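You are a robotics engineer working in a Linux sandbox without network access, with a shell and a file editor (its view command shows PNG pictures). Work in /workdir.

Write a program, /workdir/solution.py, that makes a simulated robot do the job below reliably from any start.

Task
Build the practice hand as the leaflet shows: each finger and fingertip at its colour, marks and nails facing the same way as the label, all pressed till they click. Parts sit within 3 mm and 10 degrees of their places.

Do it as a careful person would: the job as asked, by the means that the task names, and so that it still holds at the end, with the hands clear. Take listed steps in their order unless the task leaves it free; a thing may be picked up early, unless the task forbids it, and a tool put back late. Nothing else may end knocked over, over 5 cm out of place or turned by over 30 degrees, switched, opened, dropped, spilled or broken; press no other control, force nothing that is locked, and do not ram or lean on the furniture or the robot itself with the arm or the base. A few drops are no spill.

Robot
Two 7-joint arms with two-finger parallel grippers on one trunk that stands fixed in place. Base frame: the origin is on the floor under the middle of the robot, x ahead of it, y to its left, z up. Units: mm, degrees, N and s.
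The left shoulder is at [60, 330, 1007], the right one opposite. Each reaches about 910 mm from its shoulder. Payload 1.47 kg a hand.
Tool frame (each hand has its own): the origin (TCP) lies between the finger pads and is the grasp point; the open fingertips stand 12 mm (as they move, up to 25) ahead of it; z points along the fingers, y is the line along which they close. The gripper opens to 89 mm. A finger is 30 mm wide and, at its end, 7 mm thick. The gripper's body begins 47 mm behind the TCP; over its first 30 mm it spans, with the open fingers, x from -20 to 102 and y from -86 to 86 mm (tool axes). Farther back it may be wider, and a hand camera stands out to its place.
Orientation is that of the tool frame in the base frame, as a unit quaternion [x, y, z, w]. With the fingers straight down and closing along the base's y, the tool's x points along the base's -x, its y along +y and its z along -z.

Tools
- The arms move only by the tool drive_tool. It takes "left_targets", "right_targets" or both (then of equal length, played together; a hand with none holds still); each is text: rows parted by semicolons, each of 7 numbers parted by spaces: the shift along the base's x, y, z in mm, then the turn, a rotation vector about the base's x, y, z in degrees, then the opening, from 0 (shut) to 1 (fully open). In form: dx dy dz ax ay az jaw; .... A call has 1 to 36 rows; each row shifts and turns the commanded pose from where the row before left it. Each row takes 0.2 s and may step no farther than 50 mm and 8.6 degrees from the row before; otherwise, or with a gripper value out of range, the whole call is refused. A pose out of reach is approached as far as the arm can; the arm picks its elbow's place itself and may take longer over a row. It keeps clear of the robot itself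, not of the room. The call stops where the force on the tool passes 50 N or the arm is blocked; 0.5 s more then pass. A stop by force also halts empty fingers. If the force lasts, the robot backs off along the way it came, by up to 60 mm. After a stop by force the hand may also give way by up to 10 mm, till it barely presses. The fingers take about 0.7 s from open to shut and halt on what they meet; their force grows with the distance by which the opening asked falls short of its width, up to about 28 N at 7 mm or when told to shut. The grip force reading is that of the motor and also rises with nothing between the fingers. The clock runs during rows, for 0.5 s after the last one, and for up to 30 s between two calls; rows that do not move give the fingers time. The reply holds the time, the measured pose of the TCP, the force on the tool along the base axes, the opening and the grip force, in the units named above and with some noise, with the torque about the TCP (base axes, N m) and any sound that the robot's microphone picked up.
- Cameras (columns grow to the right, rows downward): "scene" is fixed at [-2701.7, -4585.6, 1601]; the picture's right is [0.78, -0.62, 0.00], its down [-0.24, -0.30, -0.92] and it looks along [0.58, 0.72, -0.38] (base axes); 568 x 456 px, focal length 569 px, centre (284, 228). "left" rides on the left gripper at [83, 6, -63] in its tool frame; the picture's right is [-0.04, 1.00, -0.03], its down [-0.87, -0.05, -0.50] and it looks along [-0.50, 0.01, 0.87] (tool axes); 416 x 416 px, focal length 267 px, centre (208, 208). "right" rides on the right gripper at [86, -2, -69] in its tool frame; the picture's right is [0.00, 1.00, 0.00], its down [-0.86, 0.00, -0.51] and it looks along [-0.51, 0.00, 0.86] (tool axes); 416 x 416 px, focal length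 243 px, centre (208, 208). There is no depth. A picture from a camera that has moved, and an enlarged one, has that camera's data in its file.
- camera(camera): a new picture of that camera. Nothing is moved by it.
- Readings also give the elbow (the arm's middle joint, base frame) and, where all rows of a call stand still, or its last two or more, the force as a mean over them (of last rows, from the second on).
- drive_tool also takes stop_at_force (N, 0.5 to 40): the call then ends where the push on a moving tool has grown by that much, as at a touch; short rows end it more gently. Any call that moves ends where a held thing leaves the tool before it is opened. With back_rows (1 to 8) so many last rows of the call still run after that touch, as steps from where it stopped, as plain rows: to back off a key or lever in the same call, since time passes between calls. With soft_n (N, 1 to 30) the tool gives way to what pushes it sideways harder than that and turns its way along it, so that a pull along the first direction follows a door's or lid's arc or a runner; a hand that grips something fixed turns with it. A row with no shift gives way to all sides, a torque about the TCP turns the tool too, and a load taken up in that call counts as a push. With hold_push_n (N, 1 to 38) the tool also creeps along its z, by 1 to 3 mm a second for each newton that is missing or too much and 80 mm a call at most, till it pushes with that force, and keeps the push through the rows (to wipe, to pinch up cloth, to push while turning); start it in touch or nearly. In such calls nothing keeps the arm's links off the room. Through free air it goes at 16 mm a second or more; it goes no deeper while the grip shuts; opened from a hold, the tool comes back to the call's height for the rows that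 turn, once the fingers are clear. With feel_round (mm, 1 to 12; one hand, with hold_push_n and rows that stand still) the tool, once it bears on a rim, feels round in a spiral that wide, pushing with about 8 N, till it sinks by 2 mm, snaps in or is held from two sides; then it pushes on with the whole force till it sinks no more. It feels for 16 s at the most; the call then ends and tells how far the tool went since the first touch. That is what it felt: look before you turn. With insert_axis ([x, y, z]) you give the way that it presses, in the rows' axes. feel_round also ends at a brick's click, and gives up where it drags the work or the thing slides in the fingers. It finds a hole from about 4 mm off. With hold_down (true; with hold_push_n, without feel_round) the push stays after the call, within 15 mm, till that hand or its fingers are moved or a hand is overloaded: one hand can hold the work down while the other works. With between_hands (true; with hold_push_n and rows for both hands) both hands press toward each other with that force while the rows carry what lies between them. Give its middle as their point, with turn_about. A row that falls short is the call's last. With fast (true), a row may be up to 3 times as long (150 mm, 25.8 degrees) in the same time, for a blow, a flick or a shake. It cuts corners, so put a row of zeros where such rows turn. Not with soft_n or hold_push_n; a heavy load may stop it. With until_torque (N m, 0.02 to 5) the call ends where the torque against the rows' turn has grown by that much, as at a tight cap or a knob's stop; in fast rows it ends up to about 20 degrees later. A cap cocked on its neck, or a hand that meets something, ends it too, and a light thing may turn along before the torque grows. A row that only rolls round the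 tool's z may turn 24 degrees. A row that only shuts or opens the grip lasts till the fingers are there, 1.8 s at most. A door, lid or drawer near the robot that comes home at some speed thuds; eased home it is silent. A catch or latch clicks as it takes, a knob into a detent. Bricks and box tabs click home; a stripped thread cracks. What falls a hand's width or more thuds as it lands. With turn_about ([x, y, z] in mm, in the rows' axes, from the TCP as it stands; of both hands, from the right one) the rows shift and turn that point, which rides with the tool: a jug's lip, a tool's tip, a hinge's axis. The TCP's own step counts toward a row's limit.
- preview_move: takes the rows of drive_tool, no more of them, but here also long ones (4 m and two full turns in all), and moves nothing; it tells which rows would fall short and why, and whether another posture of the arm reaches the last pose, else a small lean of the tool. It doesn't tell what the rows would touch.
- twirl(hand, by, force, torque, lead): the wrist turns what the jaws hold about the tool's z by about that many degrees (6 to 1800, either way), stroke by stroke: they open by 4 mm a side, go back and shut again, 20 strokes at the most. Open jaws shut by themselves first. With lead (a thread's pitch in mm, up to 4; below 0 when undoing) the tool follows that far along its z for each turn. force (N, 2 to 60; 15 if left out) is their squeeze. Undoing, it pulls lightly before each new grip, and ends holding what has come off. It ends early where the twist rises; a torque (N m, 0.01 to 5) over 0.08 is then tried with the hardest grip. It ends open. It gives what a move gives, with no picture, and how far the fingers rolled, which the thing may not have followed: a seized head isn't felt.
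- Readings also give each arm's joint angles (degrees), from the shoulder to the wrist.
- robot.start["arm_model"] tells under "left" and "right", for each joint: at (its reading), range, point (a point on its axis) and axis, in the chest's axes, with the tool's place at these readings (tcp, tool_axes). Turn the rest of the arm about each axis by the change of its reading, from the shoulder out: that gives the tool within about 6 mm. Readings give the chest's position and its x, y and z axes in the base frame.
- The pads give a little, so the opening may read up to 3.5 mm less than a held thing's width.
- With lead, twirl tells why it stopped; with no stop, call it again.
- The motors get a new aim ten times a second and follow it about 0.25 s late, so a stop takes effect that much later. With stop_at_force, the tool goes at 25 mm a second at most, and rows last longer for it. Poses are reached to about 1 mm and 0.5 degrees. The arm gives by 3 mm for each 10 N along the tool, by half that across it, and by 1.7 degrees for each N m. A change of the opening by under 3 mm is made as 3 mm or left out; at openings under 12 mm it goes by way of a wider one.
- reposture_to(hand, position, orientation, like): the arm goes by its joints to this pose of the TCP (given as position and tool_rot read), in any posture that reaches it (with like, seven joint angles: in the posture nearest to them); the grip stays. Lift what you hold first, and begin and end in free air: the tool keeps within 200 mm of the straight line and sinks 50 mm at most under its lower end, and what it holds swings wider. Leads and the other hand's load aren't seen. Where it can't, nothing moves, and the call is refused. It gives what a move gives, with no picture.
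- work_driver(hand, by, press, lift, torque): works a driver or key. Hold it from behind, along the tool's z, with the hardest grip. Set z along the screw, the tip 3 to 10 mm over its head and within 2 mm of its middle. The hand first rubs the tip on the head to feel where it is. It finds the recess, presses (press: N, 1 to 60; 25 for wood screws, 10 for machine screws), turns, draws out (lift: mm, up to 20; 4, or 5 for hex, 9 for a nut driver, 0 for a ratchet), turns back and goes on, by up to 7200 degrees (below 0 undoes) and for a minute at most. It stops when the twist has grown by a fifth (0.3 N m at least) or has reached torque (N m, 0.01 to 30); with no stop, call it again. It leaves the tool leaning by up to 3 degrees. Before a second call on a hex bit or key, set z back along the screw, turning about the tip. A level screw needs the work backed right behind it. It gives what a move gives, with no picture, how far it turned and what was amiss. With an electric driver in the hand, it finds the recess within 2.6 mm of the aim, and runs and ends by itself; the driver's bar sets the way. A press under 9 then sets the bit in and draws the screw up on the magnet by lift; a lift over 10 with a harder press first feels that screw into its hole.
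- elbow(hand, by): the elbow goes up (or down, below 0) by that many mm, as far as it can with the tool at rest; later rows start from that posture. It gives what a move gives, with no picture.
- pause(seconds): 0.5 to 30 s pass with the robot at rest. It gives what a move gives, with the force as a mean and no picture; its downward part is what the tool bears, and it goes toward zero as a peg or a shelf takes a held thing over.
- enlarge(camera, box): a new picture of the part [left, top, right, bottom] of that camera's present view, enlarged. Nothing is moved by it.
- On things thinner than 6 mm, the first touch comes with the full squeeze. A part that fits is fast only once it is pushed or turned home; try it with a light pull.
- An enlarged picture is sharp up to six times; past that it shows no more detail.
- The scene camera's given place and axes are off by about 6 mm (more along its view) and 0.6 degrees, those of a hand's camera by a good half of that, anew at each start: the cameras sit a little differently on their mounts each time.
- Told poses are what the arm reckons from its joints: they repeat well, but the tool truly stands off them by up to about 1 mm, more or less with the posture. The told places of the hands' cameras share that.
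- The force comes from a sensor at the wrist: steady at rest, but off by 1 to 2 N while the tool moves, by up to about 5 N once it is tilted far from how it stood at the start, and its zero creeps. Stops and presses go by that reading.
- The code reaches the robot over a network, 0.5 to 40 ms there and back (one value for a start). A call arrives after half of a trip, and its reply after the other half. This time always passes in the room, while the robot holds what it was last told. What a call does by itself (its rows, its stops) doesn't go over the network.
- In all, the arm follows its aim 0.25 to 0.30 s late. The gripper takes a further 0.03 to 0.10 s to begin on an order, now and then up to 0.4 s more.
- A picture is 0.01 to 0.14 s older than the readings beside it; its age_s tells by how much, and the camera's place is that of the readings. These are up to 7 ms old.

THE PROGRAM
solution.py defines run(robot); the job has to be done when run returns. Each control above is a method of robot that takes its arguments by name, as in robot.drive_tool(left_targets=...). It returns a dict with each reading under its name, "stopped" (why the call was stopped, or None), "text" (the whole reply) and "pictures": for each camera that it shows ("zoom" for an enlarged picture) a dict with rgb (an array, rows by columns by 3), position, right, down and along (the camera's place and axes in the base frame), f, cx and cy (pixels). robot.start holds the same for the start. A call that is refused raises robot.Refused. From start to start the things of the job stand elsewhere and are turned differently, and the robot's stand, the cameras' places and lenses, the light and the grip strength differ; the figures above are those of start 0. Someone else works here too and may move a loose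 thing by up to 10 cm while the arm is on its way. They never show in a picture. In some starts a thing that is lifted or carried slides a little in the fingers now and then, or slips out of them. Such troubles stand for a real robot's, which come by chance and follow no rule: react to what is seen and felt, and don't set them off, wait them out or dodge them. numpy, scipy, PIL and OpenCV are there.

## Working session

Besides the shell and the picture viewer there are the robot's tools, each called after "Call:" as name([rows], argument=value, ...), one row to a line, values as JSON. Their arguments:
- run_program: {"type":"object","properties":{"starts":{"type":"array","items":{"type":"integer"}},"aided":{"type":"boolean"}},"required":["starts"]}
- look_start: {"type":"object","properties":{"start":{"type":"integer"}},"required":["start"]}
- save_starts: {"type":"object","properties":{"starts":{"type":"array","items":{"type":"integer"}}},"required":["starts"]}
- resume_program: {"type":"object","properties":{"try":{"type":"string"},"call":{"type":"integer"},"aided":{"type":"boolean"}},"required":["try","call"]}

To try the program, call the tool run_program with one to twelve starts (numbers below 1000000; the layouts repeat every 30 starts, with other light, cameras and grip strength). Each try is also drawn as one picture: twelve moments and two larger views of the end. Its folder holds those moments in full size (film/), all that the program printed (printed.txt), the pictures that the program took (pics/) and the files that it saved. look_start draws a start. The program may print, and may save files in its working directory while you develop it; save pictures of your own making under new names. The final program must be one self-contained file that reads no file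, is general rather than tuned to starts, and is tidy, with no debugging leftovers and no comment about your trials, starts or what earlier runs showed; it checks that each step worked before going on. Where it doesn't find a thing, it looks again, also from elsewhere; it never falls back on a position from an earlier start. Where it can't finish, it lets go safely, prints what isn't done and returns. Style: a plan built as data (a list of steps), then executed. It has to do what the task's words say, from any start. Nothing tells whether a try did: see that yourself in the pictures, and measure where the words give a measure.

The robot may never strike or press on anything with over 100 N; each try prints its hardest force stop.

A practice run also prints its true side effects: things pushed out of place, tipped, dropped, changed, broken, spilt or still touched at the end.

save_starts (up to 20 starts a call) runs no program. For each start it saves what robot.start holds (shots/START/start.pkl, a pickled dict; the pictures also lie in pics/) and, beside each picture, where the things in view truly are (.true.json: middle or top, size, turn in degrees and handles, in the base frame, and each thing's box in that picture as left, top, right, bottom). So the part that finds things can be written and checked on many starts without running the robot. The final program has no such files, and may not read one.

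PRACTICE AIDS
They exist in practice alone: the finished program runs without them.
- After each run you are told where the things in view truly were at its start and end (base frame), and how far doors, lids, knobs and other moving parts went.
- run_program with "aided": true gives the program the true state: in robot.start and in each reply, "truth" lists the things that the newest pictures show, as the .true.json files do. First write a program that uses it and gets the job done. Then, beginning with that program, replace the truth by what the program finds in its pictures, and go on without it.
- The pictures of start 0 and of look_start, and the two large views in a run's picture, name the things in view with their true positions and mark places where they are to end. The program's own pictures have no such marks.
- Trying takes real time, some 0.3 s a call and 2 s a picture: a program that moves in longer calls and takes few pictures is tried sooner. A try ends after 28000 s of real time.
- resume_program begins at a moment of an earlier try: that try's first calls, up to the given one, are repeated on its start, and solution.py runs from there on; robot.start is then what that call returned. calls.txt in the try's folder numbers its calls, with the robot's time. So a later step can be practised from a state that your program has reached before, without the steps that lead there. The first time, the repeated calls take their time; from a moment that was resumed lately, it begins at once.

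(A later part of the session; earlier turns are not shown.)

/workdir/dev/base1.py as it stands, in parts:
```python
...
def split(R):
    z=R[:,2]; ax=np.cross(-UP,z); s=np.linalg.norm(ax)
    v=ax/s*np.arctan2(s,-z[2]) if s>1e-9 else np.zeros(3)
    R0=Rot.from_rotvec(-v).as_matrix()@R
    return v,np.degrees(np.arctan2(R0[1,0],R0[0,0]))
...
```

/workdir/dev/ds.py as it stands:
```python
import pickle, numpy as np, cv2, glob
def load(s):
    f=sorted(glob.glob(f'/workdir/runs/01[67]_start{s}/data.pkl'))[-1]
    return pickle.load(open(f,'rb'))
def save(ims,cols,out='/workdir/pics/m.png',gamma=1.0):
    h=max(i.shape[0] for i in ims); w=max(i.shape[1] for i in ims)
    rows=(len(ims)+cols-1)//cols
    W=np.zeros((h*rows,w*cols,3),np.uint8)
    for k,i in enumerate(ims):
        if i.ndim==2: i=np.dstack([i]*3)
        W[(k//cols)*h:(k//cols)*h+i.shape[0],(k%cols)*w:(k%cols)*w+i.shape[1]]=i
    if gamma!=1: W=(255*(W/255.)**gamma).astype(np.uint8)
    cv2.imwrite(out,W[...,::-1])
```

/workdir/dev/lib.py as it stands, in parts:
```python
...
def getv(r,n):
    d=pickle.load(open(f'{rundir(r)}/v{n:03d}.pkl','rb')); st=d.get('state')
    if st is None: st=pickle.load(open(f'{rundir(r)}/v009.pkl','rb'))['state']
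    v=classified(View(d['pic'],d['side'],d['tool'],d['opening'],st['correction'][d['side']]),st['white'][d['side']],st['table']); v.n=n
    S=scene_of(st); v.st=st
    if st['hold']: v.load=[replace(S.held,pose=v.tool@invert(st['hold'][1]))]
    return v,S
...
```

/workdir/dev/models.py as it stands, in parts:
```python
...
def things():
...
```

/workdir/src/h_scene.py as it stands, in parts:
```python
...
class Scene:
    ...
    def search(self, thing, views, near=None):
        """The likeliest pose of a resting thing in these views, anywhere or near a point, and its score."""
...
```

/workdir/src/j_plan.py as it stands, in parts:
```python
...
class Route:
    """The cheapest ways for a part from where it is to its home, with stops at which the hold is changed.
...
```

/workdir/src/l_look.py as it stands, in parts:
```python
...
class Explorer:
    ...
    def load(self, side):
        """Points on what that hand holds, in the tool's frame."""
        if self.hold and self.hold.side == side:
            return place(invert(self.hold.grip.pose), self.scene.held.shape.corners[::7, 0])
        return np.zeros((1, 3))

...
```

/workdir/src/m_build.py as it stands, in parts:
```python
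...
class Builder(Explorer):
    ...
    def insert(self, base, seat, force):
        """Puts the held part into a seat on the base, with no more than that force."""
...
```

Call:
resume_program(try="031_start45", call=137, aided=true)

```text
start 45: the program ran to its end; ended at 387 s after 7 calls; force stops 0; side effects: none; picture: runs/033_start45/film.png
truly, at the start (base frame, mm): practice hand stand middle [695.0, 114.0, 789.0], turned 165.0 degrees; plastic palm middle [644.0, 419.0, 789.0], turned -53.0 degrees; plastic thumb middle [779.0, -83.0, 775.0], turned 145.0 degrees; plastic index finger middle [720.0, -14.0, 781.0], turned -3.0 degrees; plastic long finger middle [703.0, -229.0, 813.0], turned 93.0 degrees; plastic ring finger middle [696.0, -79.0, 811.0], turned -87.0 degrees; plastic little finger middle [734.0, -159.0, 781.0], turned -140.0 degrees; red fingertip middle [617.0, -22.0, 780.0], turned 54.0 degrees; yellow fingertip middle [654.0, -204.0, 780.0], turned 62.0 degrees; teal fingertip middle [585.0, -130.0, 780.0], turned -83.0 degrees; purple fingertip middle [607.0, -201.0, 790.0], turned 96.0 degrees; pink fingertip middle [631.0, -58.0, 780.0], turned 123.0 degrees; pink parts board middle [658.0, -131.0, 776.0], turned -87.0 degrees; grey parts board middle [690.0, 359.0, 775.0], turned -98.0 degrees
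truly, at the end (base frame, mm): practice hand stand middle [656.0, 130.0, 789.0], turned 168.0 degrees; plastic palm middle [671.0, 127.0, 846.0], turned 168.0 degrees; plastic thumb middle [779.0, -83.0, 775.0], turned 145.0 degrees; plastic index finger middle [720.0, -14.0, 781.0], turned 0.0 degrees; plastic long finger middle [667.0, 128.0, 930.0], turned 170.0 degrees; plastic ring finger middle [696.0, -79.0, 811.0], turned -87.0 degrees; plastic little finger middle [734.0, -159.0, 781.0], turned -140.0 degrees; yellow fingertip middle [654.0, -203.0, 780.0], turned 62.0 degrees; teal fingertip middle [585.0, -130.0, 780.0], turned -83.0 degrees; purple fingertip middle [607.0, -201.0, 790.0], turned 96.0 degrees; pink fingertip middle [631.0, -58.0, 780.0], turned 123.0 degrees; gel brush middle [794.0, 24.0, 771.0], turned -85.0 degrees; gel brush middle [848.0, 44.0, 771.0], turned -93.0 degrees; grey parts board middle [690.0, 359.0, 775.0], turned -98.0 degrees; pink parts board middle [659.0, -131.0, 776.0], turned -87.0 degrees; gel brush middle [894.0, 57.0, 771.0], turned -92.0 degrees
start 378.2 [653.8, 119.0, 964.5] [-1.6, -1.4, 24.1] [-3.08, -2.28, 22.63] [0.24, -0.28, 0.01] 16.4 [30.4, 40.4, 11.2, 68.7, -12.6, 48.5, 9.2] None
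ease 379.6 [653.4, 118.3, 965.2] [3.9, 3.4, 5.2] [3.09, 2.89, 10.75] [0.29, -0.34, -0.01] 16.4 [30.6, 41.2, 11.2, 66.6, -12.4, 51.1, 8.8] None
ease 380.9 [652.4, 117.5, 965.5] [3.4, 2.1, 2.6] [3.52, 2.66, 3.21] [0.13, -0.29, 0.0] 16.4 [30.6, 41.3, 11.3, 66.2, -12.2, 52.0, 8.6] None
ease 382.3 [652.3, 117.4, 965.6] [2.9, 2.6, 1.5] [3.02, 2.27, 1.57] [0.11, -0.31, -0.02] 16.4 [30.6, 41.4, 11.3, 65.8, -12.1, 52.4, 8.5] None
ease 383.6 [651.9, 117.1, 965.8] [2.7, 2.1, 0.4] [2.71, 2.13, 1.04] [0.18, -0.31, -0.01] 16.4 [30.6, 41.5, 11.3, 65.7, -12.0, 52.7, 8.5] None
pause 384.6 [651.9, 117.0, 965.8] [2.3, 1.9, 2.0] [2.58, 1.95, 1.09] [0.02, -0.07, -0.02] 16.4 [30.6, 41.5, 11.3, 65.5, -12.0, 52.8, 8.5] None
open 385.6 [650.8, 116.8, 964.7] [-0.6, -0.2, 0.2] [0.01, 0.33, 0.37] [0.01, -0.08, 0.0] 32.4 [30.6, 41.7, 11.4, 65.2, -11.9, 53.5, 8.4] None
pause 386.6 [650.7, 116.7, 964.5] [-0.8, -0.3, 0.2] [-0.71, -0.23, 0.27] [0.03, -0.11, 0.0] 32.4 [30.6, 41.7, 11.4, 65.2, -11.9, 53.5, 8.4] None
```

```bash
cd /workdir && for s in 44 45 49 61 62 63 64 65 66 67 68 69; do echo $s $(stat -c '%y' runs/031_start$s/v001.pkl runs/031_start$s/log.txt | cut -c12-19) $(tail -n1 runs/031_start$s/printed.txt | cut -c1-50); done; cat > /tmp/mem.py <<'E'
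import sys; sys.path.insert(0,'/workdir/dev')
exec(open('/workdir/dev/lib.py').read())
import tracemalloc,resource
print('base',resource.getrusage(0).ru_maxrss/1e3)
for r,n,name in (('031_start66',76,'yellow tip'),('031_start65',95,'teal tip'),('031_start63',71,'teal tip'),('031_start45',40,'yellow finger')):
    v,S=getv(r,n); tracemalloc.start(); t=time.time()
    R=Route(S,S.things[name]); print(len(R.grips),len(R.stops),tracemalloc.get_traced_memory()[1]/1e6,time.time()-t); tracemalloc.stop()
print(resource.getrusage(0).ru_maxrss/1e3)
E
OMP_NUM_THREADS=1 python3 /tmp/mem.py
```

```text
44 09:58:35 10:30:25 real 1929s cpu 291s
45 09:58:35 10:20:43 real 1341s cpu 173s
49 09:59:11 10:27:14 real 1705s cpu 250s
61 09:59:17 10:28:49 real 1793s cpu 259s
62 09:58:52 10:22:59 real 1471s cpu 201s
63 09:58:53 10:15:25
64 09:58:36 10:23:23 real 1500s cpu 263s
65 09:59:00 10:18:13 purple finger: the right arm did not get there (No
66 09:58:55 10:15:05 red finger: the right arm did not get there (None)
67 09:59:18 10:25:10 real 1570s cpu 234s
68 09:59:16 10:57:16 real 3494s cpu 757s
69 09:58:42 10:25:22 real 1619s cpu 243s
base 96.496
210 147 653.104309 2.995981454849243
223 150 713.646903 2.825104236602783
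242 150 828.099257 3.4924142360687256
89 89 231.843276 1.6004629135131836
959.8
```

```bash
cd /workdir && cat > /tmp/st2.py <<'E'
import glob,re,numpy as np
np.set_printoptions(precision=0,suppress=True)
for d in sorted(glob.glob('runs/031*')):
    rows=[]
    for l in open(d+'/trace.txt'):
        m=re.match(r'(\d+) (\w+) (\w+) \[(.*?)\] \[(.*?)\] \[(.*?)\] (.*)',l)
        rows.append((int(m[1]),m[2],m[3],np.array(eval(m[4])),np.array(m[5].split(),int)))
    odd={'left':False,'right':False}; last={}
    n=0
    for r in rows:
        q=r[4]; o=q[5]<10 or abs(q[4])>125 or q[3]<24 or abs(q[6])>170
        if o!=odd[r[2]] and r[0]>8 and n<8:
            n+=1
            p=last[r[2]]
            print(d[-2:],'IN ' if o else 'out',r[0],r[1],r[2],p[3],p[4],'->',r[3],q)
        odd[r[2]]=o; last[r[2]]=r
E
python3 /tmp/st2.py
```

```text
44 IN  68 drive left [689.  53. 949.] [  3  53  35  49 -13  81   7] -> [777. 229. 894.] [-23  40  33 100 -22   6  -4]
44 out 78 drive left [776. 229. 851.] [-18  44  26 100 -23   0  -3] -> [638. -13. 853.] [ 52  37 -14  97 -66  40 -68]
44 IN  207 drive right [ 632.   34. 1027.] [  40   48  -11   39   -2   90 -107] -> [ 632.   33. 1042.] [  38   55   -7   22   -3   99 -107]
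44 out 208 drive right [ 632.   33. 1042.] [  38   55   -7   22   -3   99 -107] -> [ 618.   25. 1062.] [  39   46   -8   36   -4   96 -107]
44 IN  278 drive right [ 643. -272.  862.] [ 20  29 -16  97   9  55 -79] -> [ 629.   25. 1022.] [ 34  57  -7  21   5 102 -75]
44 out 279 drive right [ 629.   25. 1022.] [ 34  57  -7  21   5 102 -75] -> [ 616.   17. 1043.] [ 35  46  -6  38   4  96 -76]
44 IN  282 drive right [ 607.   26. 1052.] [ 35  46  -4  37   2  97 -75] -> [ 617.   44. 1028.] [ 35  58  -4  19   2 102 -76]
44 out 283 drive right [ 617.   44. 1028.] [ 35  58  -4  19   2 102 -76] -> [ 604.   36. 1048.] [ 35  46  -2  37   1  96 -75]
45 IN  103 drive left [ 676.  154. 1035.] [-10  52  64  45 -43 101 112] -> [ 613.   72. 1019.] [ -2  37  57  74 -54  92 175]
45 out 105 drive left [ 613.   72. 1019.] [ -2  37  57  74 -54  92 175] -> [651. 130. 992.] [-21  54  77  67 -53  94  32]
45 IN  168 drive left [621. 261. 837.] [ -4  22   3 118  61  38  67] -> [ 603.  148. 1001.] [  5   0  20 128  87   2 -88]
45 out 176 drive left [602. 146. 990.] [  5   2  21 127  94   0 -95] -> [ 645.  170. 1111.] [ 4 34 15 48  0 99 16]
45 IN  190 drive left [632. 137. 992.] [ 9 27 13 78 -6 77 27] -> [ 687.  125. 1045.] [ 16  55  11  22 -10 104  24]
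45 out 191 drive left [ 687.  125. 1045.] [ 16  55  11  22 -10 104  24] -> [ 673.  130. 1065.] [15 45  9 36 -7 99 24]
45 IN  194 drive left [ 670.  132. 1072.] [ 15  44   8  36  -7 100  24] -> [ 684.  126. 1054.] [ 17  53   7  23  -6 104  23]
45 out 195 drive left [ 684.  126. 1054.] [ 17  53   7  23  -6 104  23] -> [ 669.  131. 1074.] [ 17  44   4  36  -3 100  23]
49 IN  178 drive right [ 486. -475. 1210.] [-12   2  -7  74   0 104 -19] -> [ 619. -321.  826.] [ -7  19  11 133  24  -3 -11]
49 out 188 drive right [ 620. -320.  827.] [ -9  19  14 134  24  -5 -11] -> [663.  80. 990.] [ 81  42 -54  94 -37  19 -97]
49 IN  382 drive left [683. 110. 968.] [  5  39  18  64  -1  75 -68] -> [587. -73. 818.] [ 49  43  -6 119  17 -40  -1]
49 out 392 drive left [589. -72. 827.] [ 49  43  -6 119  18 -41  -2] -> [605. 212. 808.] [ 58  34 -40 114 -16  36 -84]
49 IN  435 drive right [ 620. -305.  809.] [-14  29  18 106 -11  46 -80] -> [ 612. -295.  811.] [  9  37  -3 142   5 -59   2]
49 out 445 drive right [ 612. -295.  821.] [  9  34  -3 143   5 -57   2] -> [594. 230. 809.] [  71   66  -36   59    9   41 -129]
49 IN  473 drive left [ 676.  159. 1004.] [ 21  35 -11  63   9  82 135] -> [ 627. -174.  817.] [ 80  68 -55  94 -22 -21  75]
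49 out 483 drive left [ 628. -174.  824.] [ 80  67 -55  94 -20 -20  73] -> [606. 215. 810.] [ 22  28  -1 110 -42  48 -64]
61 IN  54 drive left [602. 390. 846.] [-47  29  54 119 -75  56 -61] -> [599.  93. 846.] [-55  70  66 126 -47  -1 -39]
61 out 63 drive left [581. 132. 826.] [-63  74  66 130 -49   2 -44] -> [ 591.   40. 1044.] [  7  47  57  49 -43 107 -34]
61 IN  124 drive right [568. 209. 824.] [ 62  53 -25  72  35  42 -33] -> [541. 163. 837.] [  43   36    2  101  141   20 -152]
61 out 134 drive right [546. 174. 832.] [  43   38    2   99  143   22 -154] -> [626. -88. 898.] [ 22  29 -10  94  41  60  78]
61 IN  307 drive right [ 585.   64. 1036.] [ 32  47  14  38 -10  96  16] -> [ 585.   66. 1048.] [ 35  56  13  19 -11 105  14]
61 out 308 drive right [ 585.   66. 1048.] [ 35  56  13  19 -11 105  14] -> [ 574.   56. 1068.] [ 32  45  13  35 -10 101  15]
61 IN  311 drive right [ 585.   64. 1037.] [ 32  46  13  39 -10  96  15] -> [ 586.   65. 1048.] [ 36  56  10  18 -10 106  14]
61 out 312 drive right [ 586.   65. 1048.] [ 36  56  10  18 -10 106  14] -> [ 574.   56. 1068.] [ 36  44   4  36  -4 100  13]
62 IN  135 drive right [ 681. -260.  894.] [ -9  34  16  84   1  62 -83] -> [ 645.   27. 1065.] [ 26  54  16  21  -6  98 -38]
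62 out 136 drive right [ 645.   27. 1065.] [ 26  54  16  21  -6  98 -38] -> [ 632.   19. 1084.] [ 24  45  14  35  -3  93 -38]
62 IN  137 drive right [ 632.   19. 1084.] [ 24  45  14  35  -3  93 -38] -> [ 640.   32. 1069.] [ 27  54  13  21  -4  98 -37]
62 out 138 drive right [ 640.   32. 1069.] [ 27  54  13  21  -4  98 -37] -> [ 628.   24. 1088.] [ 25  44  11  37  -1  93 -37]
62 IN  141 drive right [ 626.   25. 1092.] [ 26  44  10  35   0  94 -37] -> [ 638.   33. 1072.] [ 28  53   9  21  -1  98 -37]
62 out 142 drive right [ 638.   33. 1072.] [ 28  53   9  21  -1  98 -37] -> [ 625.   25. 1092.] [ 26  43   9  36   0  93 -37]
62 IN  330 drive right [623. -10. 986.] [ 21  38  15  61 -10  82 -36] -> [ 560. -185.  834.] [-38  42  52 151   1 -52 -38]
62 out 340 drive right [ 558. -185.  843.] [-38  41  51 151  -1 -55 -36] -> [ 631.    1. 1059.] [ -1  22  32  87  11  52 130]
63 IN  46 drive left [ 330.  420. 1120.] [-43 -38  16 124  10  94 -30] -> [671. 213. 888.] [-44  34  60 121  52  -2  91]
63 out 48 drive left [671. 213. 888.] [-44  34  60 121  52  -2  91] -> [676. 209. 893.] [-12  22  23 116  30  16 123]
63 IN  50 drive left [676. 209. 893.] [-12  22  23 116  30  16 123] -> [676. 209. 808.] [-14  33  28 116  35   5 114]
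63 out 55 drive left [675. 208. 823.] [-14  31  27 116  35   7 115] -> [675. 209. 847.] [-13  27  25 116  34  10 117]
63 IN  56 drive left [675. 209. 847.] [-13  27  25 116  34  10 117] -> [594.  -3. 847.] [ 75  44 -32 124  38 -34   8]
63 out 65 drive left [551.   7. 836.] [ 77  42 -30 132  40 -40   9] -> [ 636.   14. 1031.] [ 42  52 -49  38  46 102  15]
63 IN  108 drive right [ 700. -162.  850.] [ -5  32  20 110   6  10 -44] -> [ 701. -161.  801.] [ -4  38  20 109   5   5 -45]
63 out 114 drive right [ 699. -162.  843.] [ -5  32  20 110   5   9 -44] -> [ 623. -281.  898.] [-22  20  15 113  53  52  65]
64 IN  75 drive left [634. 132. 846.] [-10  34  25 100  23  46  84] -> [526.  86. 853.] [-36  44  58 151  -4 -48 -42]
64 out 84 drive left [493. 118. 831.] [-40  46  54 157 -11 -53 -43] -> [ 544.   41. 1051.] [-118  -39  123   60   30  104  -25]
64 IN  324 drive left [ 330.  420. 1120.] [  2 -38 -13 124  -8  93  -9] -> [596. 191. 854.] [-101  -49  117  145   -4  -44   52]
65 IN  41 drive right [ 558. -136.  960.] [ 30   9  -4 109 -14  58 -66] -> [ 589. -238.  946.] [   8    9   -5  112   27   55 -173]
65 out 43 drive right [ 589. -238.  946.] [   8    9   -5  112   27   55 -173] -> [ 329. -420. 1121.] [-20 -36   1 124   0  93 -19]
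65 IN  48 drive left [620. 203. 951.] [-11  23  27  92  -6  67  76] -> [566. 161. 949.] [  5   9  18 111 -16  55 171]
65 out 50 drive left [566. 161. 949.] [  5   9  18 111 -16  55 171] -> [603. 394. 886.] [-22  54  26  53 -10 108  19]
65 IN  62 drive left [603. 191. 844.] [-69  67  72 130  -4  10 -85] -> [603. 191. 838.] [-69  68  72 130  -4   9 -85]
65 out 68 drive left [602. 192. 802.] [-67  72  68 128  -6   8 -87] -> [583. 232. 822.] [-76  70  71 132  -6  13 -88]
65 IN  268 drive right [ 577.  155. 1036.] [ 40  50  11  35 -10  86  20] -> [ 578.  156. 1040.] [ 42  57  10  22 -11  92  19]
65 out 269 drive right [ 578.  156. 1040.] [ 42  57  10  22 -11  92  19] -> [ 567.  145. 1060.] [ 40  46  11  38 -10  87  20]
66 IN  41 drive right [ 571. -112.  958.] [ 24  11   1 108  -9  53 -89] -> [ 635. -213.  932.] [  -4   26    7   91   26   68 -172]
66 out 43 drive right [ 635. -213.  932.] [  -4   26    7   91   26   68 -172] -> [ 331. -419. 1118.] [-20 -36   1 124   1  92 -19]
66 IN  81 drive left [552. 178. 838.] [-26  19  35 125  34  36  68] -> [620. 115. 844.] [ 40  36  -6 130  37 -46  -7]
66 out 89 drive left [577. 118. 826.] [ 41  36  -4 137  37 -54  -3] -> [ 661.  129. 1026.] [ 41  43 -50  58  39  93   1]
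66 IN  194 drive right [634.  67. 992.] [ 37  39  -9  62  14  68 136] -> [ 506. -117.  830.] [107  88 -82 153 -25 -57 103]
66 out 204 drive right [ 511. -118.  833.] [106  88 -82 152 -24 -58 103] -> [ 653. -179.  889.] [-36  48  56  88 -10  60  93]
66 IN  302 drive left [ 638.  112. 1016.] [ 25  30  -8  69   6  81 105] -> [ 586. -150.  822.] [ 83  60 -52 108 -13 -28  59]
67 IN  149 drive right [519. 199. 993.] [ 24  25  26  98  28  25 -24] -> [523. 280. 837.] [ 28  53  32  87  23   4 -36]
67 out 159 drive right [515. 282. 832.] [ 29  60  37  95  13 -29 -44] -> [688. -89. 880.] [ 6 59  8 47 28 86 68]
67 IN  308 drive left [714. 281. 814.] [ -4  48  12  72  -6  62 -23] -> [697. 289. 817.] [-60  70  70 123  20 -25 -90]
67 out 318 drive left [700. 289. 826.] [-60  68  70 122  23 -23 -91] -> [502.  94. 814.] [ -76  -41  113  132   19   23 -119]
67 IN  343 drive left [ 606.  207. 1021.] [-113  -42   99   83   41   90  -27] -> [ 630. -102.  825.] [-94 -63 123  95 132  23 -86]
67 out 353 drive left [ 630. -104.  828.] [-90 -67 119  96 148  24 -95] -> [689. 294. 854.] [-130  -41  123  108   79   43   99]
67 IN  394 drive left [709. 279. 814.] [-140  -55  132   80   35   59  -42] -> [697. 290. 818.] [-146  -38  140  116  129   49 -133]
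67 out 404 drive left [699. 289. 826.] [-144  -38  138  116  128   49 -131] -> [688. 295. 843.] [-138  -36  134  109   75   36  100]
68 IN  65 drive left [677. 382. 837.] [ -8  34  14  99 -55  52 -69] -> [644. 117. 838.] [   3   27   21  119 -141   33  146]
68 out 73 drive left [599. 120. 818.] [   3   24   23  130 -144   43  153] -> [ 668.  138. 1032.] [-12  41  43  59 -11  86  43]
68 IN  127 drive right [ 330. -419. 1121.] [-37 -37  12 123   7  93 -27] -> [558. -14. 822.] [ 70  47 -43 135 -10 -54  36]
68 out 137 drive right [558. -12. 821.] [ 70  47 -43 135 -10 -54  36] -> [676. -62. 903.] [ -7  61  47  51 -10  82  84]
68 IN  244 drive left [ 330.  419. 1120.] [-42 -38  15 123   9  94 -30] -> [579.  11. 820.] [  60   29  -28  120  176   26 -162]
68 out 254 drive left [580.  10. 822.] [  79   37  -47  120  169   28 -143] -> [659. 170. 990.] [ 33  24 -34  91  46  67  88]
68 IN  300 drive left [ 330.  419. 1119.] [  1 -38 -12 124  -8  93  -9] -> [526. -96. 830.] [ 34  28   6 116 -25   6 103]
68 out 305 drive left [545. -81. 824.] [ 30  30   8 116 -24   5  99] -> [ 328.  421. 1120.] [-10 -37  -6 124  -3  93 -15]
69 IN  188 drive left [ 329.  419. 1120.] [ 15 -40 -20 123 -13  95  -2] -> [ 601. -212.  826.] [  58   51  -17   82  126   23 -124]
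69 out 198 drive left [ 604. -215.  805.] [  57   54  -17   80  128   23 -125] -> [ 605. -214.  830.] [  57   51  -17   81  125   22 -122]
69 IN  304 drive left [630. 270. 815.] [ 28  31 -19 105 -11  45  -8] -> [618. 285. 819.] [-69  67  69 141   8 -32 -79]
69 out 314 drive left [619. 283. 830.] [-67  61  69 141  11 -34 -74] -> [626. 117. 816.] [ -2  47  45  91 -67  75 -52]
69 IN  373 drive right [458. 215. 987.] [  49   52   15   37  -13   93 -105] -> [459. 217. 996.] [  52   59   13   22  -13  100 -106]
69 out 374 drive right [459. 217. 996.] [  52   59   13   22  -13  100 -106] -> [ 449.  204. 1016.] [  51   47    8   40   -7   94 -106]
69 IN  377 drive right [458. 215. 986.] [  52   52    8   36   -8   93 -107] -> [459. 216. 995.] [  53   59    7   22   -8  100 -108]
69 out 378 drive right [459. 216. 995.] [  53   59    7   22   -8  100 -108] -> [ 450.  204. 1015.] [  53   48    4   39   -5   94 -108]
```

```bash
cd /workdir && f(){ awk -v a=$2 -v b=$3 '{c=substr($2,2)+0} c>=a && c<=b' runs/031_start$1/log.txt | cut -c7-270; awk -v a=$2 -v b=$3 '$1>=a && $1<=b' runs/031_start$1/trace.txt; echo; }; f 44 203 212; f 62 133 143; f 45 186 196
```

```text
c203    ! ['right hand out of reach, approached as far as the arm can: row 2 (row 2: the arm is stretched; short by 8.0 mm and 0.0 degrees)']
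c203 SETBACK the right arm did not get there (None)
c204  next home [646.   28.4 902.8] z[  0   0 100] yaw-71 lean 10 twist 107 cam low
c206   see v57 stand 0.58  d[ 0.4  0.  -0.1] r[-0.  -0.  -0.1] 
c207    ! ['right hand out of reach, approached as far as the arm can: row 12 (row 12: the arm is stretched; short by 6.0 mm and 1.0 degrees)']
c207 SETBACK the right arm did not get there (None)
c208  next home [646.1  28.2 902.7] z[  0   1 100] yaw-71 lean 10 twist 107 cam low
c210   see v58 stand 0.58  d[ 0.4 -0.2 -0.3] r[-0.  -0.1  0. ] 
c211    ! ['right hand out of reach, approached as far as the arm can: row 4 (row 4: the arm is stretched; short by 6.0 mm and 0.0 degrees)']
c211 SETBACK the right arm did not get there (None)
c212  next rack [ 651.4 -229.9  785.9] z[  0   0 100] yaw-101 lean 10 twist 99 cam low
203 drive right [633.4, 34.7, 1038.8] [  38   54   -9   25   -2   98 -107] [0.8, -0.5, 0.2] 17.3
204 drive right [621.8, 26.8, 1058.8] [  40   46  -11   36   -2   95 -107] [1.0, -0.6, -0.1] 17.3
205 drive right [632.3, 34.2, 1027.3] [  40   48  -11   39   -2   90 -107] [0.5, -0.4, -0.2] 17.3
207 drive right [631.5, 32.8, 1042.5] [  38   55   -7   22   -3   99 -107] [0.5, -0.1, -0.5] 17.3
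208 drive right [618.5, 25.1, 1062.1] [  39   46   -8   36   -4   96 -107] [0.8, -0.3, -0.2] 17.3
209 drive right [632.0, 33.7, 1026.6] [  39   47   -8   40   -4   90 -106] [0.5, -0.2, -0.2] 17.3
211 drive right [630.8, 33.2, 1047.8] [  38   54   -8   25   -3   98 -107] [0.5, -0.6, -0.1] 17.3
212 drive right [618.1, 25.2, 1067.6] [  40   45  -11   36   -1   95 -108] [0.3, -0.5, -0.3] 17.3

c134  next home [646.9  42.  904.5] z[  0   0 100] yaw-111 lean 10 twist 38 cam high
c135    ! ['right hand out of reach, approached as far as the arm can: row 16 (row 16: the arm is stretched; short by 11.0 mm and 1.0 degrees)']
c135 SETBACK the right arm did not get there (None)
c136  next home [646.9  42.  904.5] z[  0   0 100] yaw-111 lean 10 twist 38 cam high
c137    ! ['right hand out of reach, approached as far as the arm can: row 4 (row 4: the arm is stretched; short by 9.0 mm and 0.0 degrees)']
c137 SETBACK the right arm did not get there (None)
c138  next home [646.9  42.  904.5] z[  0   0 100] yaw-111 lean 10 twist 38 cam high
c139    ! ['right hand out of reach, approached as far as the arm can: row 5 (row 5: the arm is stretched; short by 11.0 mm and 0.0 degrees)']
c139 SETBACK the right arm did not get there (None)
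c140  next home [646.9  42.  904.5] z[  0   0 100] yaw-111 lean 10 twist 38 cam high
c141    ! ['right hand out of reach, approached as far as the arm can: row 5 (row 5: the arm is stretched; short by 13.0 mm and 0.0 degrees)']
c141 SETBACK the right arm did not get there (None)
c142  next rack [ 689.3 -106.   787.3] z[  0   0 100] yaw-93 lean 10 twist 68 cam high
133 drive right [680.9, -259.8, 869.5] [ -9  35  16  86   0  58 -83] [0.3, 0.2, -0.1] 16.5
134 drive right [680.9, -259.6, 894.5] [ -9  34  16  84   1  62 -83] [0.1, 0.2, 0.0] 16.5
135 drive right [645.4, 27.4, 1064.6] [ 26  54  16  21  -6  98 -38] [0.1, 0.1, -0.3] 16.5
136 drive right [632.4, 19.0, 1084.3] [ 24  45  14  35  -3  93 -38] [0.1, 0.2, -0.3] 16.5
137 drive right [640.3, 32.2, 1068.7] [ 27  54  13  21  -4  98 -37] [0.2, 0.2, -0.7] 16.5
138 drive right [627.9, 24.5, 1087.7] [ 25  44  11  37  -1  93 -37] [0.3, -0.1, -0.3] 16.5
139 drive right [638.8, 33.3, 1071.4] [ 27  52  10  24  -2  97 -37] [0.0, 0.1, -0.3] 16.5
140 drive right [626.2, 25.3, 1091.6] [ 26  44  10  35   0  94 -37] [-0.1, 0.1, -0.3] 16.5
141 drive right [637.9, 33.4, 1072.5] [ 28  53   9  21  -1  98 -37] [0.5, 0.2, -0.3] 16.5
142 drive right [625.4, 24.8, 1092.4] [ 26  43   9  36   0  93 -37] [0.3, 0.0, -0.3] 16.5
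143 drive right [689.3, -109.3, 925.4] [  9  41  12  67   2  70 -70] [0.1, 0.3, -0.1] 16.5

c186   jaw 0 -> 17.2 F [ 0.3  0.4 -0.7]
c187   inhand v50 0.38 d[ 0.2 -0.2  0. ] r[ 0.   0.2 -1. ] err[ 1 -2 -1]
c189  next home [689.7 121.8 901.6] z[ -1   0 100] yaw168 lean 1 twist 22 cam high
c190    ! ['left hand out of reach, approached as far as the arm can: row 6 (row 6: the arm is stretched; short by 6.0 mm and 0.0 degrees)']
c190 SETBACK the left arm did not get there (None)
c191  next home [689.7 121.8 901.6] z[ -1   0 100] yaw168 lean 1 twist 22 cam high
c192    ! ['left hand out of reach, approached as far as the arm can: row 4 (row 4: the arm is stretched; short by 10.0 mm and 0.0 degrees)']
c192 SETBACK the left arm did not get there (None)
c193  next home [689.7 121.8 901.6] z[ -1   0 100] yaw168 lean 1 twist 22 cam high
c194    ! ['left hand out of reach, approached as far as the arm can: row 5 (row 5: the arm is stretched; short by 12.0 mm and 0.0 degrees)']
c194 SETBACK the left arm did not get there (None)
c195  next home [689.7 121.8 901.6] z[ -1   0 100] yaw168 lean 1 twist 22 cam high
c196    ! ['left hand out of reach, approached as far as the arm can: row 5 (row 5: the arm is stretched; short by 13.0 mm and 0.0 degrees)']
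c196 SETBACK the left arm did not get there (None)
186 drive left [631.2, 137.1, 952.2] [ 8 28 13 83 -7 70 28] [0.3, 0.4, -0.7] 17.2
188 drive left [631.1, 137.0, 967.2] [ 9 27 13 81 -6 73 28] [0.2, 0.3, -0.5] 17.2
189 drive left [631.5, 136.9, 992.2] [ 9 27 13 78 -6 77 27] [-0.1, 0.1, -0.6] 17.2
190 drive left [687.1, 124.8, 1044.8] [ 16  55  11  22 -10 104  24] [0.5, 0.7, -0.5] 17.2
191 drive left [672.7, 130.0, 1064.7] [15 45  9 36 -7 99 24] [0.2, 0.3, -0.3] 17.2
192 drive left [684.6, 126.7, 1051.9] [ 16  53   8  24  -7 103  24] [0.5, 0.3, -0.2] 17.2
193 drive left [669.9, 131.6, 1071.5] [ 15  44   8  36  -7 100  24] [0.6, 0.2, -0.6] 17.2
194 drive left [683.9, 126.3, 1053.8] [ 17  53   7  23  -6 104  23] [0.3, 0.6, -0.5] 17.2
195 drive left [669.0, 130.7, 1074.2] [ 17  44   4  36  -3 100  23] [0.4, 0.3, -0.8] 17.2
196 drive left [684.2, 127.0, 1054.7] [ 17  52   3  24  -3 103  23] [0.3, 0.4, -0.4] 17.2
```

```bash
cd /workdir && f(){ awk -v a=$2 -v b=$3 '{c=substr($2,2)+0} c>=a && c<=b' runs/031_start$1/log.txt | cut -c7-230|sed 's/hand out of reach, approached as far as the arm can//'; awk -v a=$2 -v b=$3 '$1>=a && $1<=b' runs/031_start$1/trace.txt; echo; }; f 64 330 348; grep -h "out of reach" runs/031*/log.txt | grep -c "rows"; grep -h "out of reach" runs/031*/log.txt | sed 's/.*(row [0-9]*: //; s/; short.*//' | sort | uniq -c; grep -c REPOST runs/031*/log.txt
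```

```text
c331   jaw 0 -> 16.7 F [-0.3  0.4 -1.1]
c332   inhand v79 0.62 d[ 0.5  0.2 -0.2] r[ 0.3 -1.5 -0.3] err[ 1  1 -1]
c334  next spot [605.  190.  767.1] z[  0   0 100] yaw90 lean 31 twist 105 cam low
c335    ! ['left : row 15 (row 15: joint 7 at its end (1 is at the shoulder); short by 1.0 mm and 6.0 degrees)']
c335 SETBACK the left arm did not get there (None)
c337    ! ['left : row 3 (row 3: joint 7 at its end (1 is at the shoulder); short by 22.0 mm and 0.0 degrees)']
c337 SETBACK the left arm did not get there (None)
c337  next spot [655.  140.  767.1] z[  0   0 100] yaw90 lean 31 twist 108 cam low
c338    ! ['left : row 3 (row 3: joint 7 at its end (1 is at the shoulder); short by 9.0 mm and 6.0 degrees)']
c338 SETBACK the left arm did not get there (None)
c340    ! ['left : row 3 (row 3: joint 7 at its end (1 is at the shoulder); short by 21.0 mm and 0.0 degrees)']
c340 SETBACK the left arm did not get there (None)
c340  next spot [675.   65.  767.1] z[  0   0 100] yaw90 lean 31 twist 114 cam low
c341    ! ['left : row 3 (row 3: joint 7 at its end (1 is at the shoulder); short by 18.0 mm and 6.0 degrees)']
c341 SETBACK the left arm did not get there (None)
c343    ! ['left : row 3 (row 3: joint 7 at its end (1 is at the shoulder); short by 21.0 mm and 0.0 degrees)']
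c343 SETBACK the left arm did not get there (None)
c343  next spot [655.  140.  767.1] z[  0   0 100] yaw60 lean 31 twist 78 cam low
c344    ! ['left : row 3 (row 3: joint 7 at its end (1 is at the shoulder); short by 13.0 mm and 6.0 degrees)']
c344 SETBACK the left arm did not get there (None)
c346    ! ['left : row 3 (row 3: joint 7 at its end (1 is at the shoulder); short by 21.0 mm and 0.0 degrees)']
c346 SETBACK the left arm did not get there (None)
c346  next spot [645.  -15.  767.1] z[  0   0 100] yaw60 lean 31 twist 91 cam low
c347    ! ['left : row 3 (row 3: joint 7 at its end (1 is at the shoulder); short by 26.0 mm and 5.0 degrees)']
c347 SETBACK the left arm did not get there (None)
330 drive left [596.3, 190.5, 795.0] [-106  -60  125  141    1  -48   56] [0.0, 0.4, -1.6] 29.3
331 drive left [596.3, 190.5, 795.1] [-106  -60  125  141    1  -49   56] [-0.3, 0.4, -1.1] 16.7
333 drive left [596.2, 190.7, 810.3] [-105  -57  123  142   -1  -47   55] [-0.1, 0.6, -1.6] 16.7
334 drive left [596.0, 190.4, 834.9] [-103  -52  120  144   -3  -45   53] [0.1, 0.6, -1.6] 16.7
335 drive left [601.2, 202.5, 827.7] [-135  -48  120  108  -91  -55  176] [-0.3, 0.4, -1.0] 16.7
336 drive left [601.0, 201.4, 840.0] [-133  -48  117  108  -91  -56  176] [-0.4, 0.6, -1.2] 16.7
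337 drive left [600.4, 201.3, 841.7] [-132  -50  115  108  -90  -58  175] [-0.5, 0.1, -1.1] 16.7
338 drive left [600.4, 201.3, 841.7] [-132  -50  115  108  -90  -58  175] [-0.5, 0.2, -1.2] 16.7
339 drive left [600.5, 200.5, 855.7] [-130  -50  111  108  -89  -61  175] [-0.1, 0.3, -1.2] 16.7
340 drive left [600.6, 199.9, 856.5] [-130  -49  113  108  -90  -59  175] [0.2, 0.4, -1.3] 16.7
341 drive left [600.5, 199.5, 856.6] [-130  -49  113  108  -90  -59  175] [-0.1, 0.3, -1.4] 16.7
342 drive left [600.6, 199.0, 869.1] [-130  -47  112  108  -92  -59  176] [-0.3, 0.2, -1.2] 16.7
343 drive left [600.3, 198.9, 871.1] [-129  -49  110  108  -90  -61  176] [-0.2, 0.3, -1.2] 16.7
344 drive left [600.4, 199.2, 871.1] [-129  -49  110  108  -90  -61  176] [-0.3, 0.5, -1.3] 16.7
345 drive left [599.7, 198.3, 881.8] [-128  -47  110  108  -92  -60  176] [-0.1, 0.5, -1.3] 16.7
346 drive left [598.9, 198.0, 883.4] [-127  -49  108  108  -90  -62  176] [-0.1, 0.5, -1.2] 16.7
347 drive left [598.9, 198.2, 883.3] [-127  -49  108  108  -90  -62  176] [-0.1, 0.6, -1.1] 16.7
348 drive left [598.5, 198.9, 892.0] [-126  -49  106  108  -90  -64  176] [-0.2, 0.4, -1.2] 16.7

0
     19 joint 1 at its end (1 is at the shoulder)
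     23 joint 6 at its end (1 is at the shoulder)
     11 joint 6, 7 at its end (1 is at the shoulder)
     29 joint 7 at its end (1 is at the shoulder)
     94 the arm is stretched
runs/031_start44/log.txt:2
runs/031_start45/log.txt:7
runs/031_start49/log.txt:4
runs/031_start61/log.txt:5
runs/031_start62/log.txt:4
runs/031_start63/log.txt:2
runs/031_start64/log.txt:3
runs/031_start65/log.txt:3
runs/031_start66/log.txt:1
runs/031_start67/log.txt:4
runs/031_start68/log.txt:9
runs/031_start69/log.txt:4
```

```bash
cd /workdir && cat > /tmp/st3.py <<'E'
import glob,re,numpy as np
np.set_printoptions(precision=0,suppress=True)
for d in sorted(glob.glob('runs/031*')):
    rows={}
    for l in open(d+'/trace.txt'):
        m=re.match(r'(\d+) (\w+) (\w+) \[(.*?)\] \[(.*?)\] \[(.*?)\] (.*)',l)
        rows[int(m[1])]=(m[2],m[3],np.array(eval(m[4])),np.array(m[5].split(),int))
    lastc=-99
    for l in open(d+'/log.txt'):
        if 'out of reach' in l and 'stretched' not in l:
            c=int(l.split()[1][1:])
            if c-lastc>8:
                p=max(k for k in rows if k<c and rows[k][1]==rows[c][1])
                print(d[-2:],c,rows[c][1],rows[p][2],rows[p][3],'->',rows[c][2],rows[c][3],re.search(r'\(row \d+: (.*?) at',l)[1])
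            lastc=c
E
python3 /tmp/st3.py; python3 - <<'E'
import pickle,glob
f=sorted(glob.glob('/workdir/shots/*/start.pkl'))[0]
d=pickle.load(open(f,'rb')); print(d['arm_model']['right']); print([k for k in d])
E
```

```text
44 549 right [ 543. -199.  840.] [ 103  -60 -102  142   29    4 -110] -> [628. 132. 917.] [ 175  -76  -91   81 -102   75  -81] joint 1
44 570 right [ 732. -235.  839.] [161 -78 -96  57 -87  98 -68] -> [678. -91. 994.] [175 -66 -90  50 -80 107 -85] joint 1
44 601 right [ 607. -422.  842.] [ 99 -73 -95 107 -60  65 -44] -> [ 628.  -15. 1042.] [175 -56 -94  63 -74 101  81] joint 1
64 335 left [596. 190. 835.] [-103  -52  120  144   -3  -45   53] -> [601. 202. 828.] [-135  -48  120  108  -91  -55  176] joint 7
64 422 left [598.  12. 989.] [-134  -71   78   28  -91  -90  127] -> [621.  77. 946.] [-137  -71   90   50  -86  -91  175] joint 7
{'at': [64.72, -12.19, -33.84, 112.02, -6.95, 78.35, -147.14], 'range': [[-175.0, 175.0], [-116.0, 118.0], [-175.0, 175.0], [-3.0, 181.0], [-175.0, 175.0], [-95.0, 178.0], [-175.0, 175.0]], 'point': [[60.0, -330.0, 0.0], [60.0, -330.0, 0.0], [33.6, -386.0, 286.4], [78.2, -359.9, 295.6], [378.0, -177.1, 301.1], [378.0, -177.1, 301.1], [441.7, -136.0, 204.0]], 'axis': [[0.0, 0.0, 1.0], [-0.9042, 0.4271, 0.0], [-0.0902, -0.191, 0.9774], [-0.5186, 0.8469, 0.1176], [0.8221, 0.5317, -0.2038], [-0.5432, 0.8396, -0.0008], [-0.0011, -0.0017, -1.0]], 'slides': [False, False, False, False, False, False, False], 'tcp': [441.5, -136.2, 54.2], 'tool_axes': [[-1.0, -0.0008, 0.0011], [-0.0008, 1.0, -0.0017], [-0.0011, -0.0017, -1.0]]}
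['stopped', 'text', 't', 'left_position', 'left_tool_rot', 'left_wrist_force', 'left_torque', 'left_opening', 'left_grasp_force', 'left_joint angles', 'left_elbow', 'right_position', 'right_tool_rot', 'right_wrist_force', 'right_torque', 'right_opening', 'right_grasp_force', 'right_joint angles', 'right_elbow', 'chest position', 'chest axes', 'pictures', 'arm_model']
```

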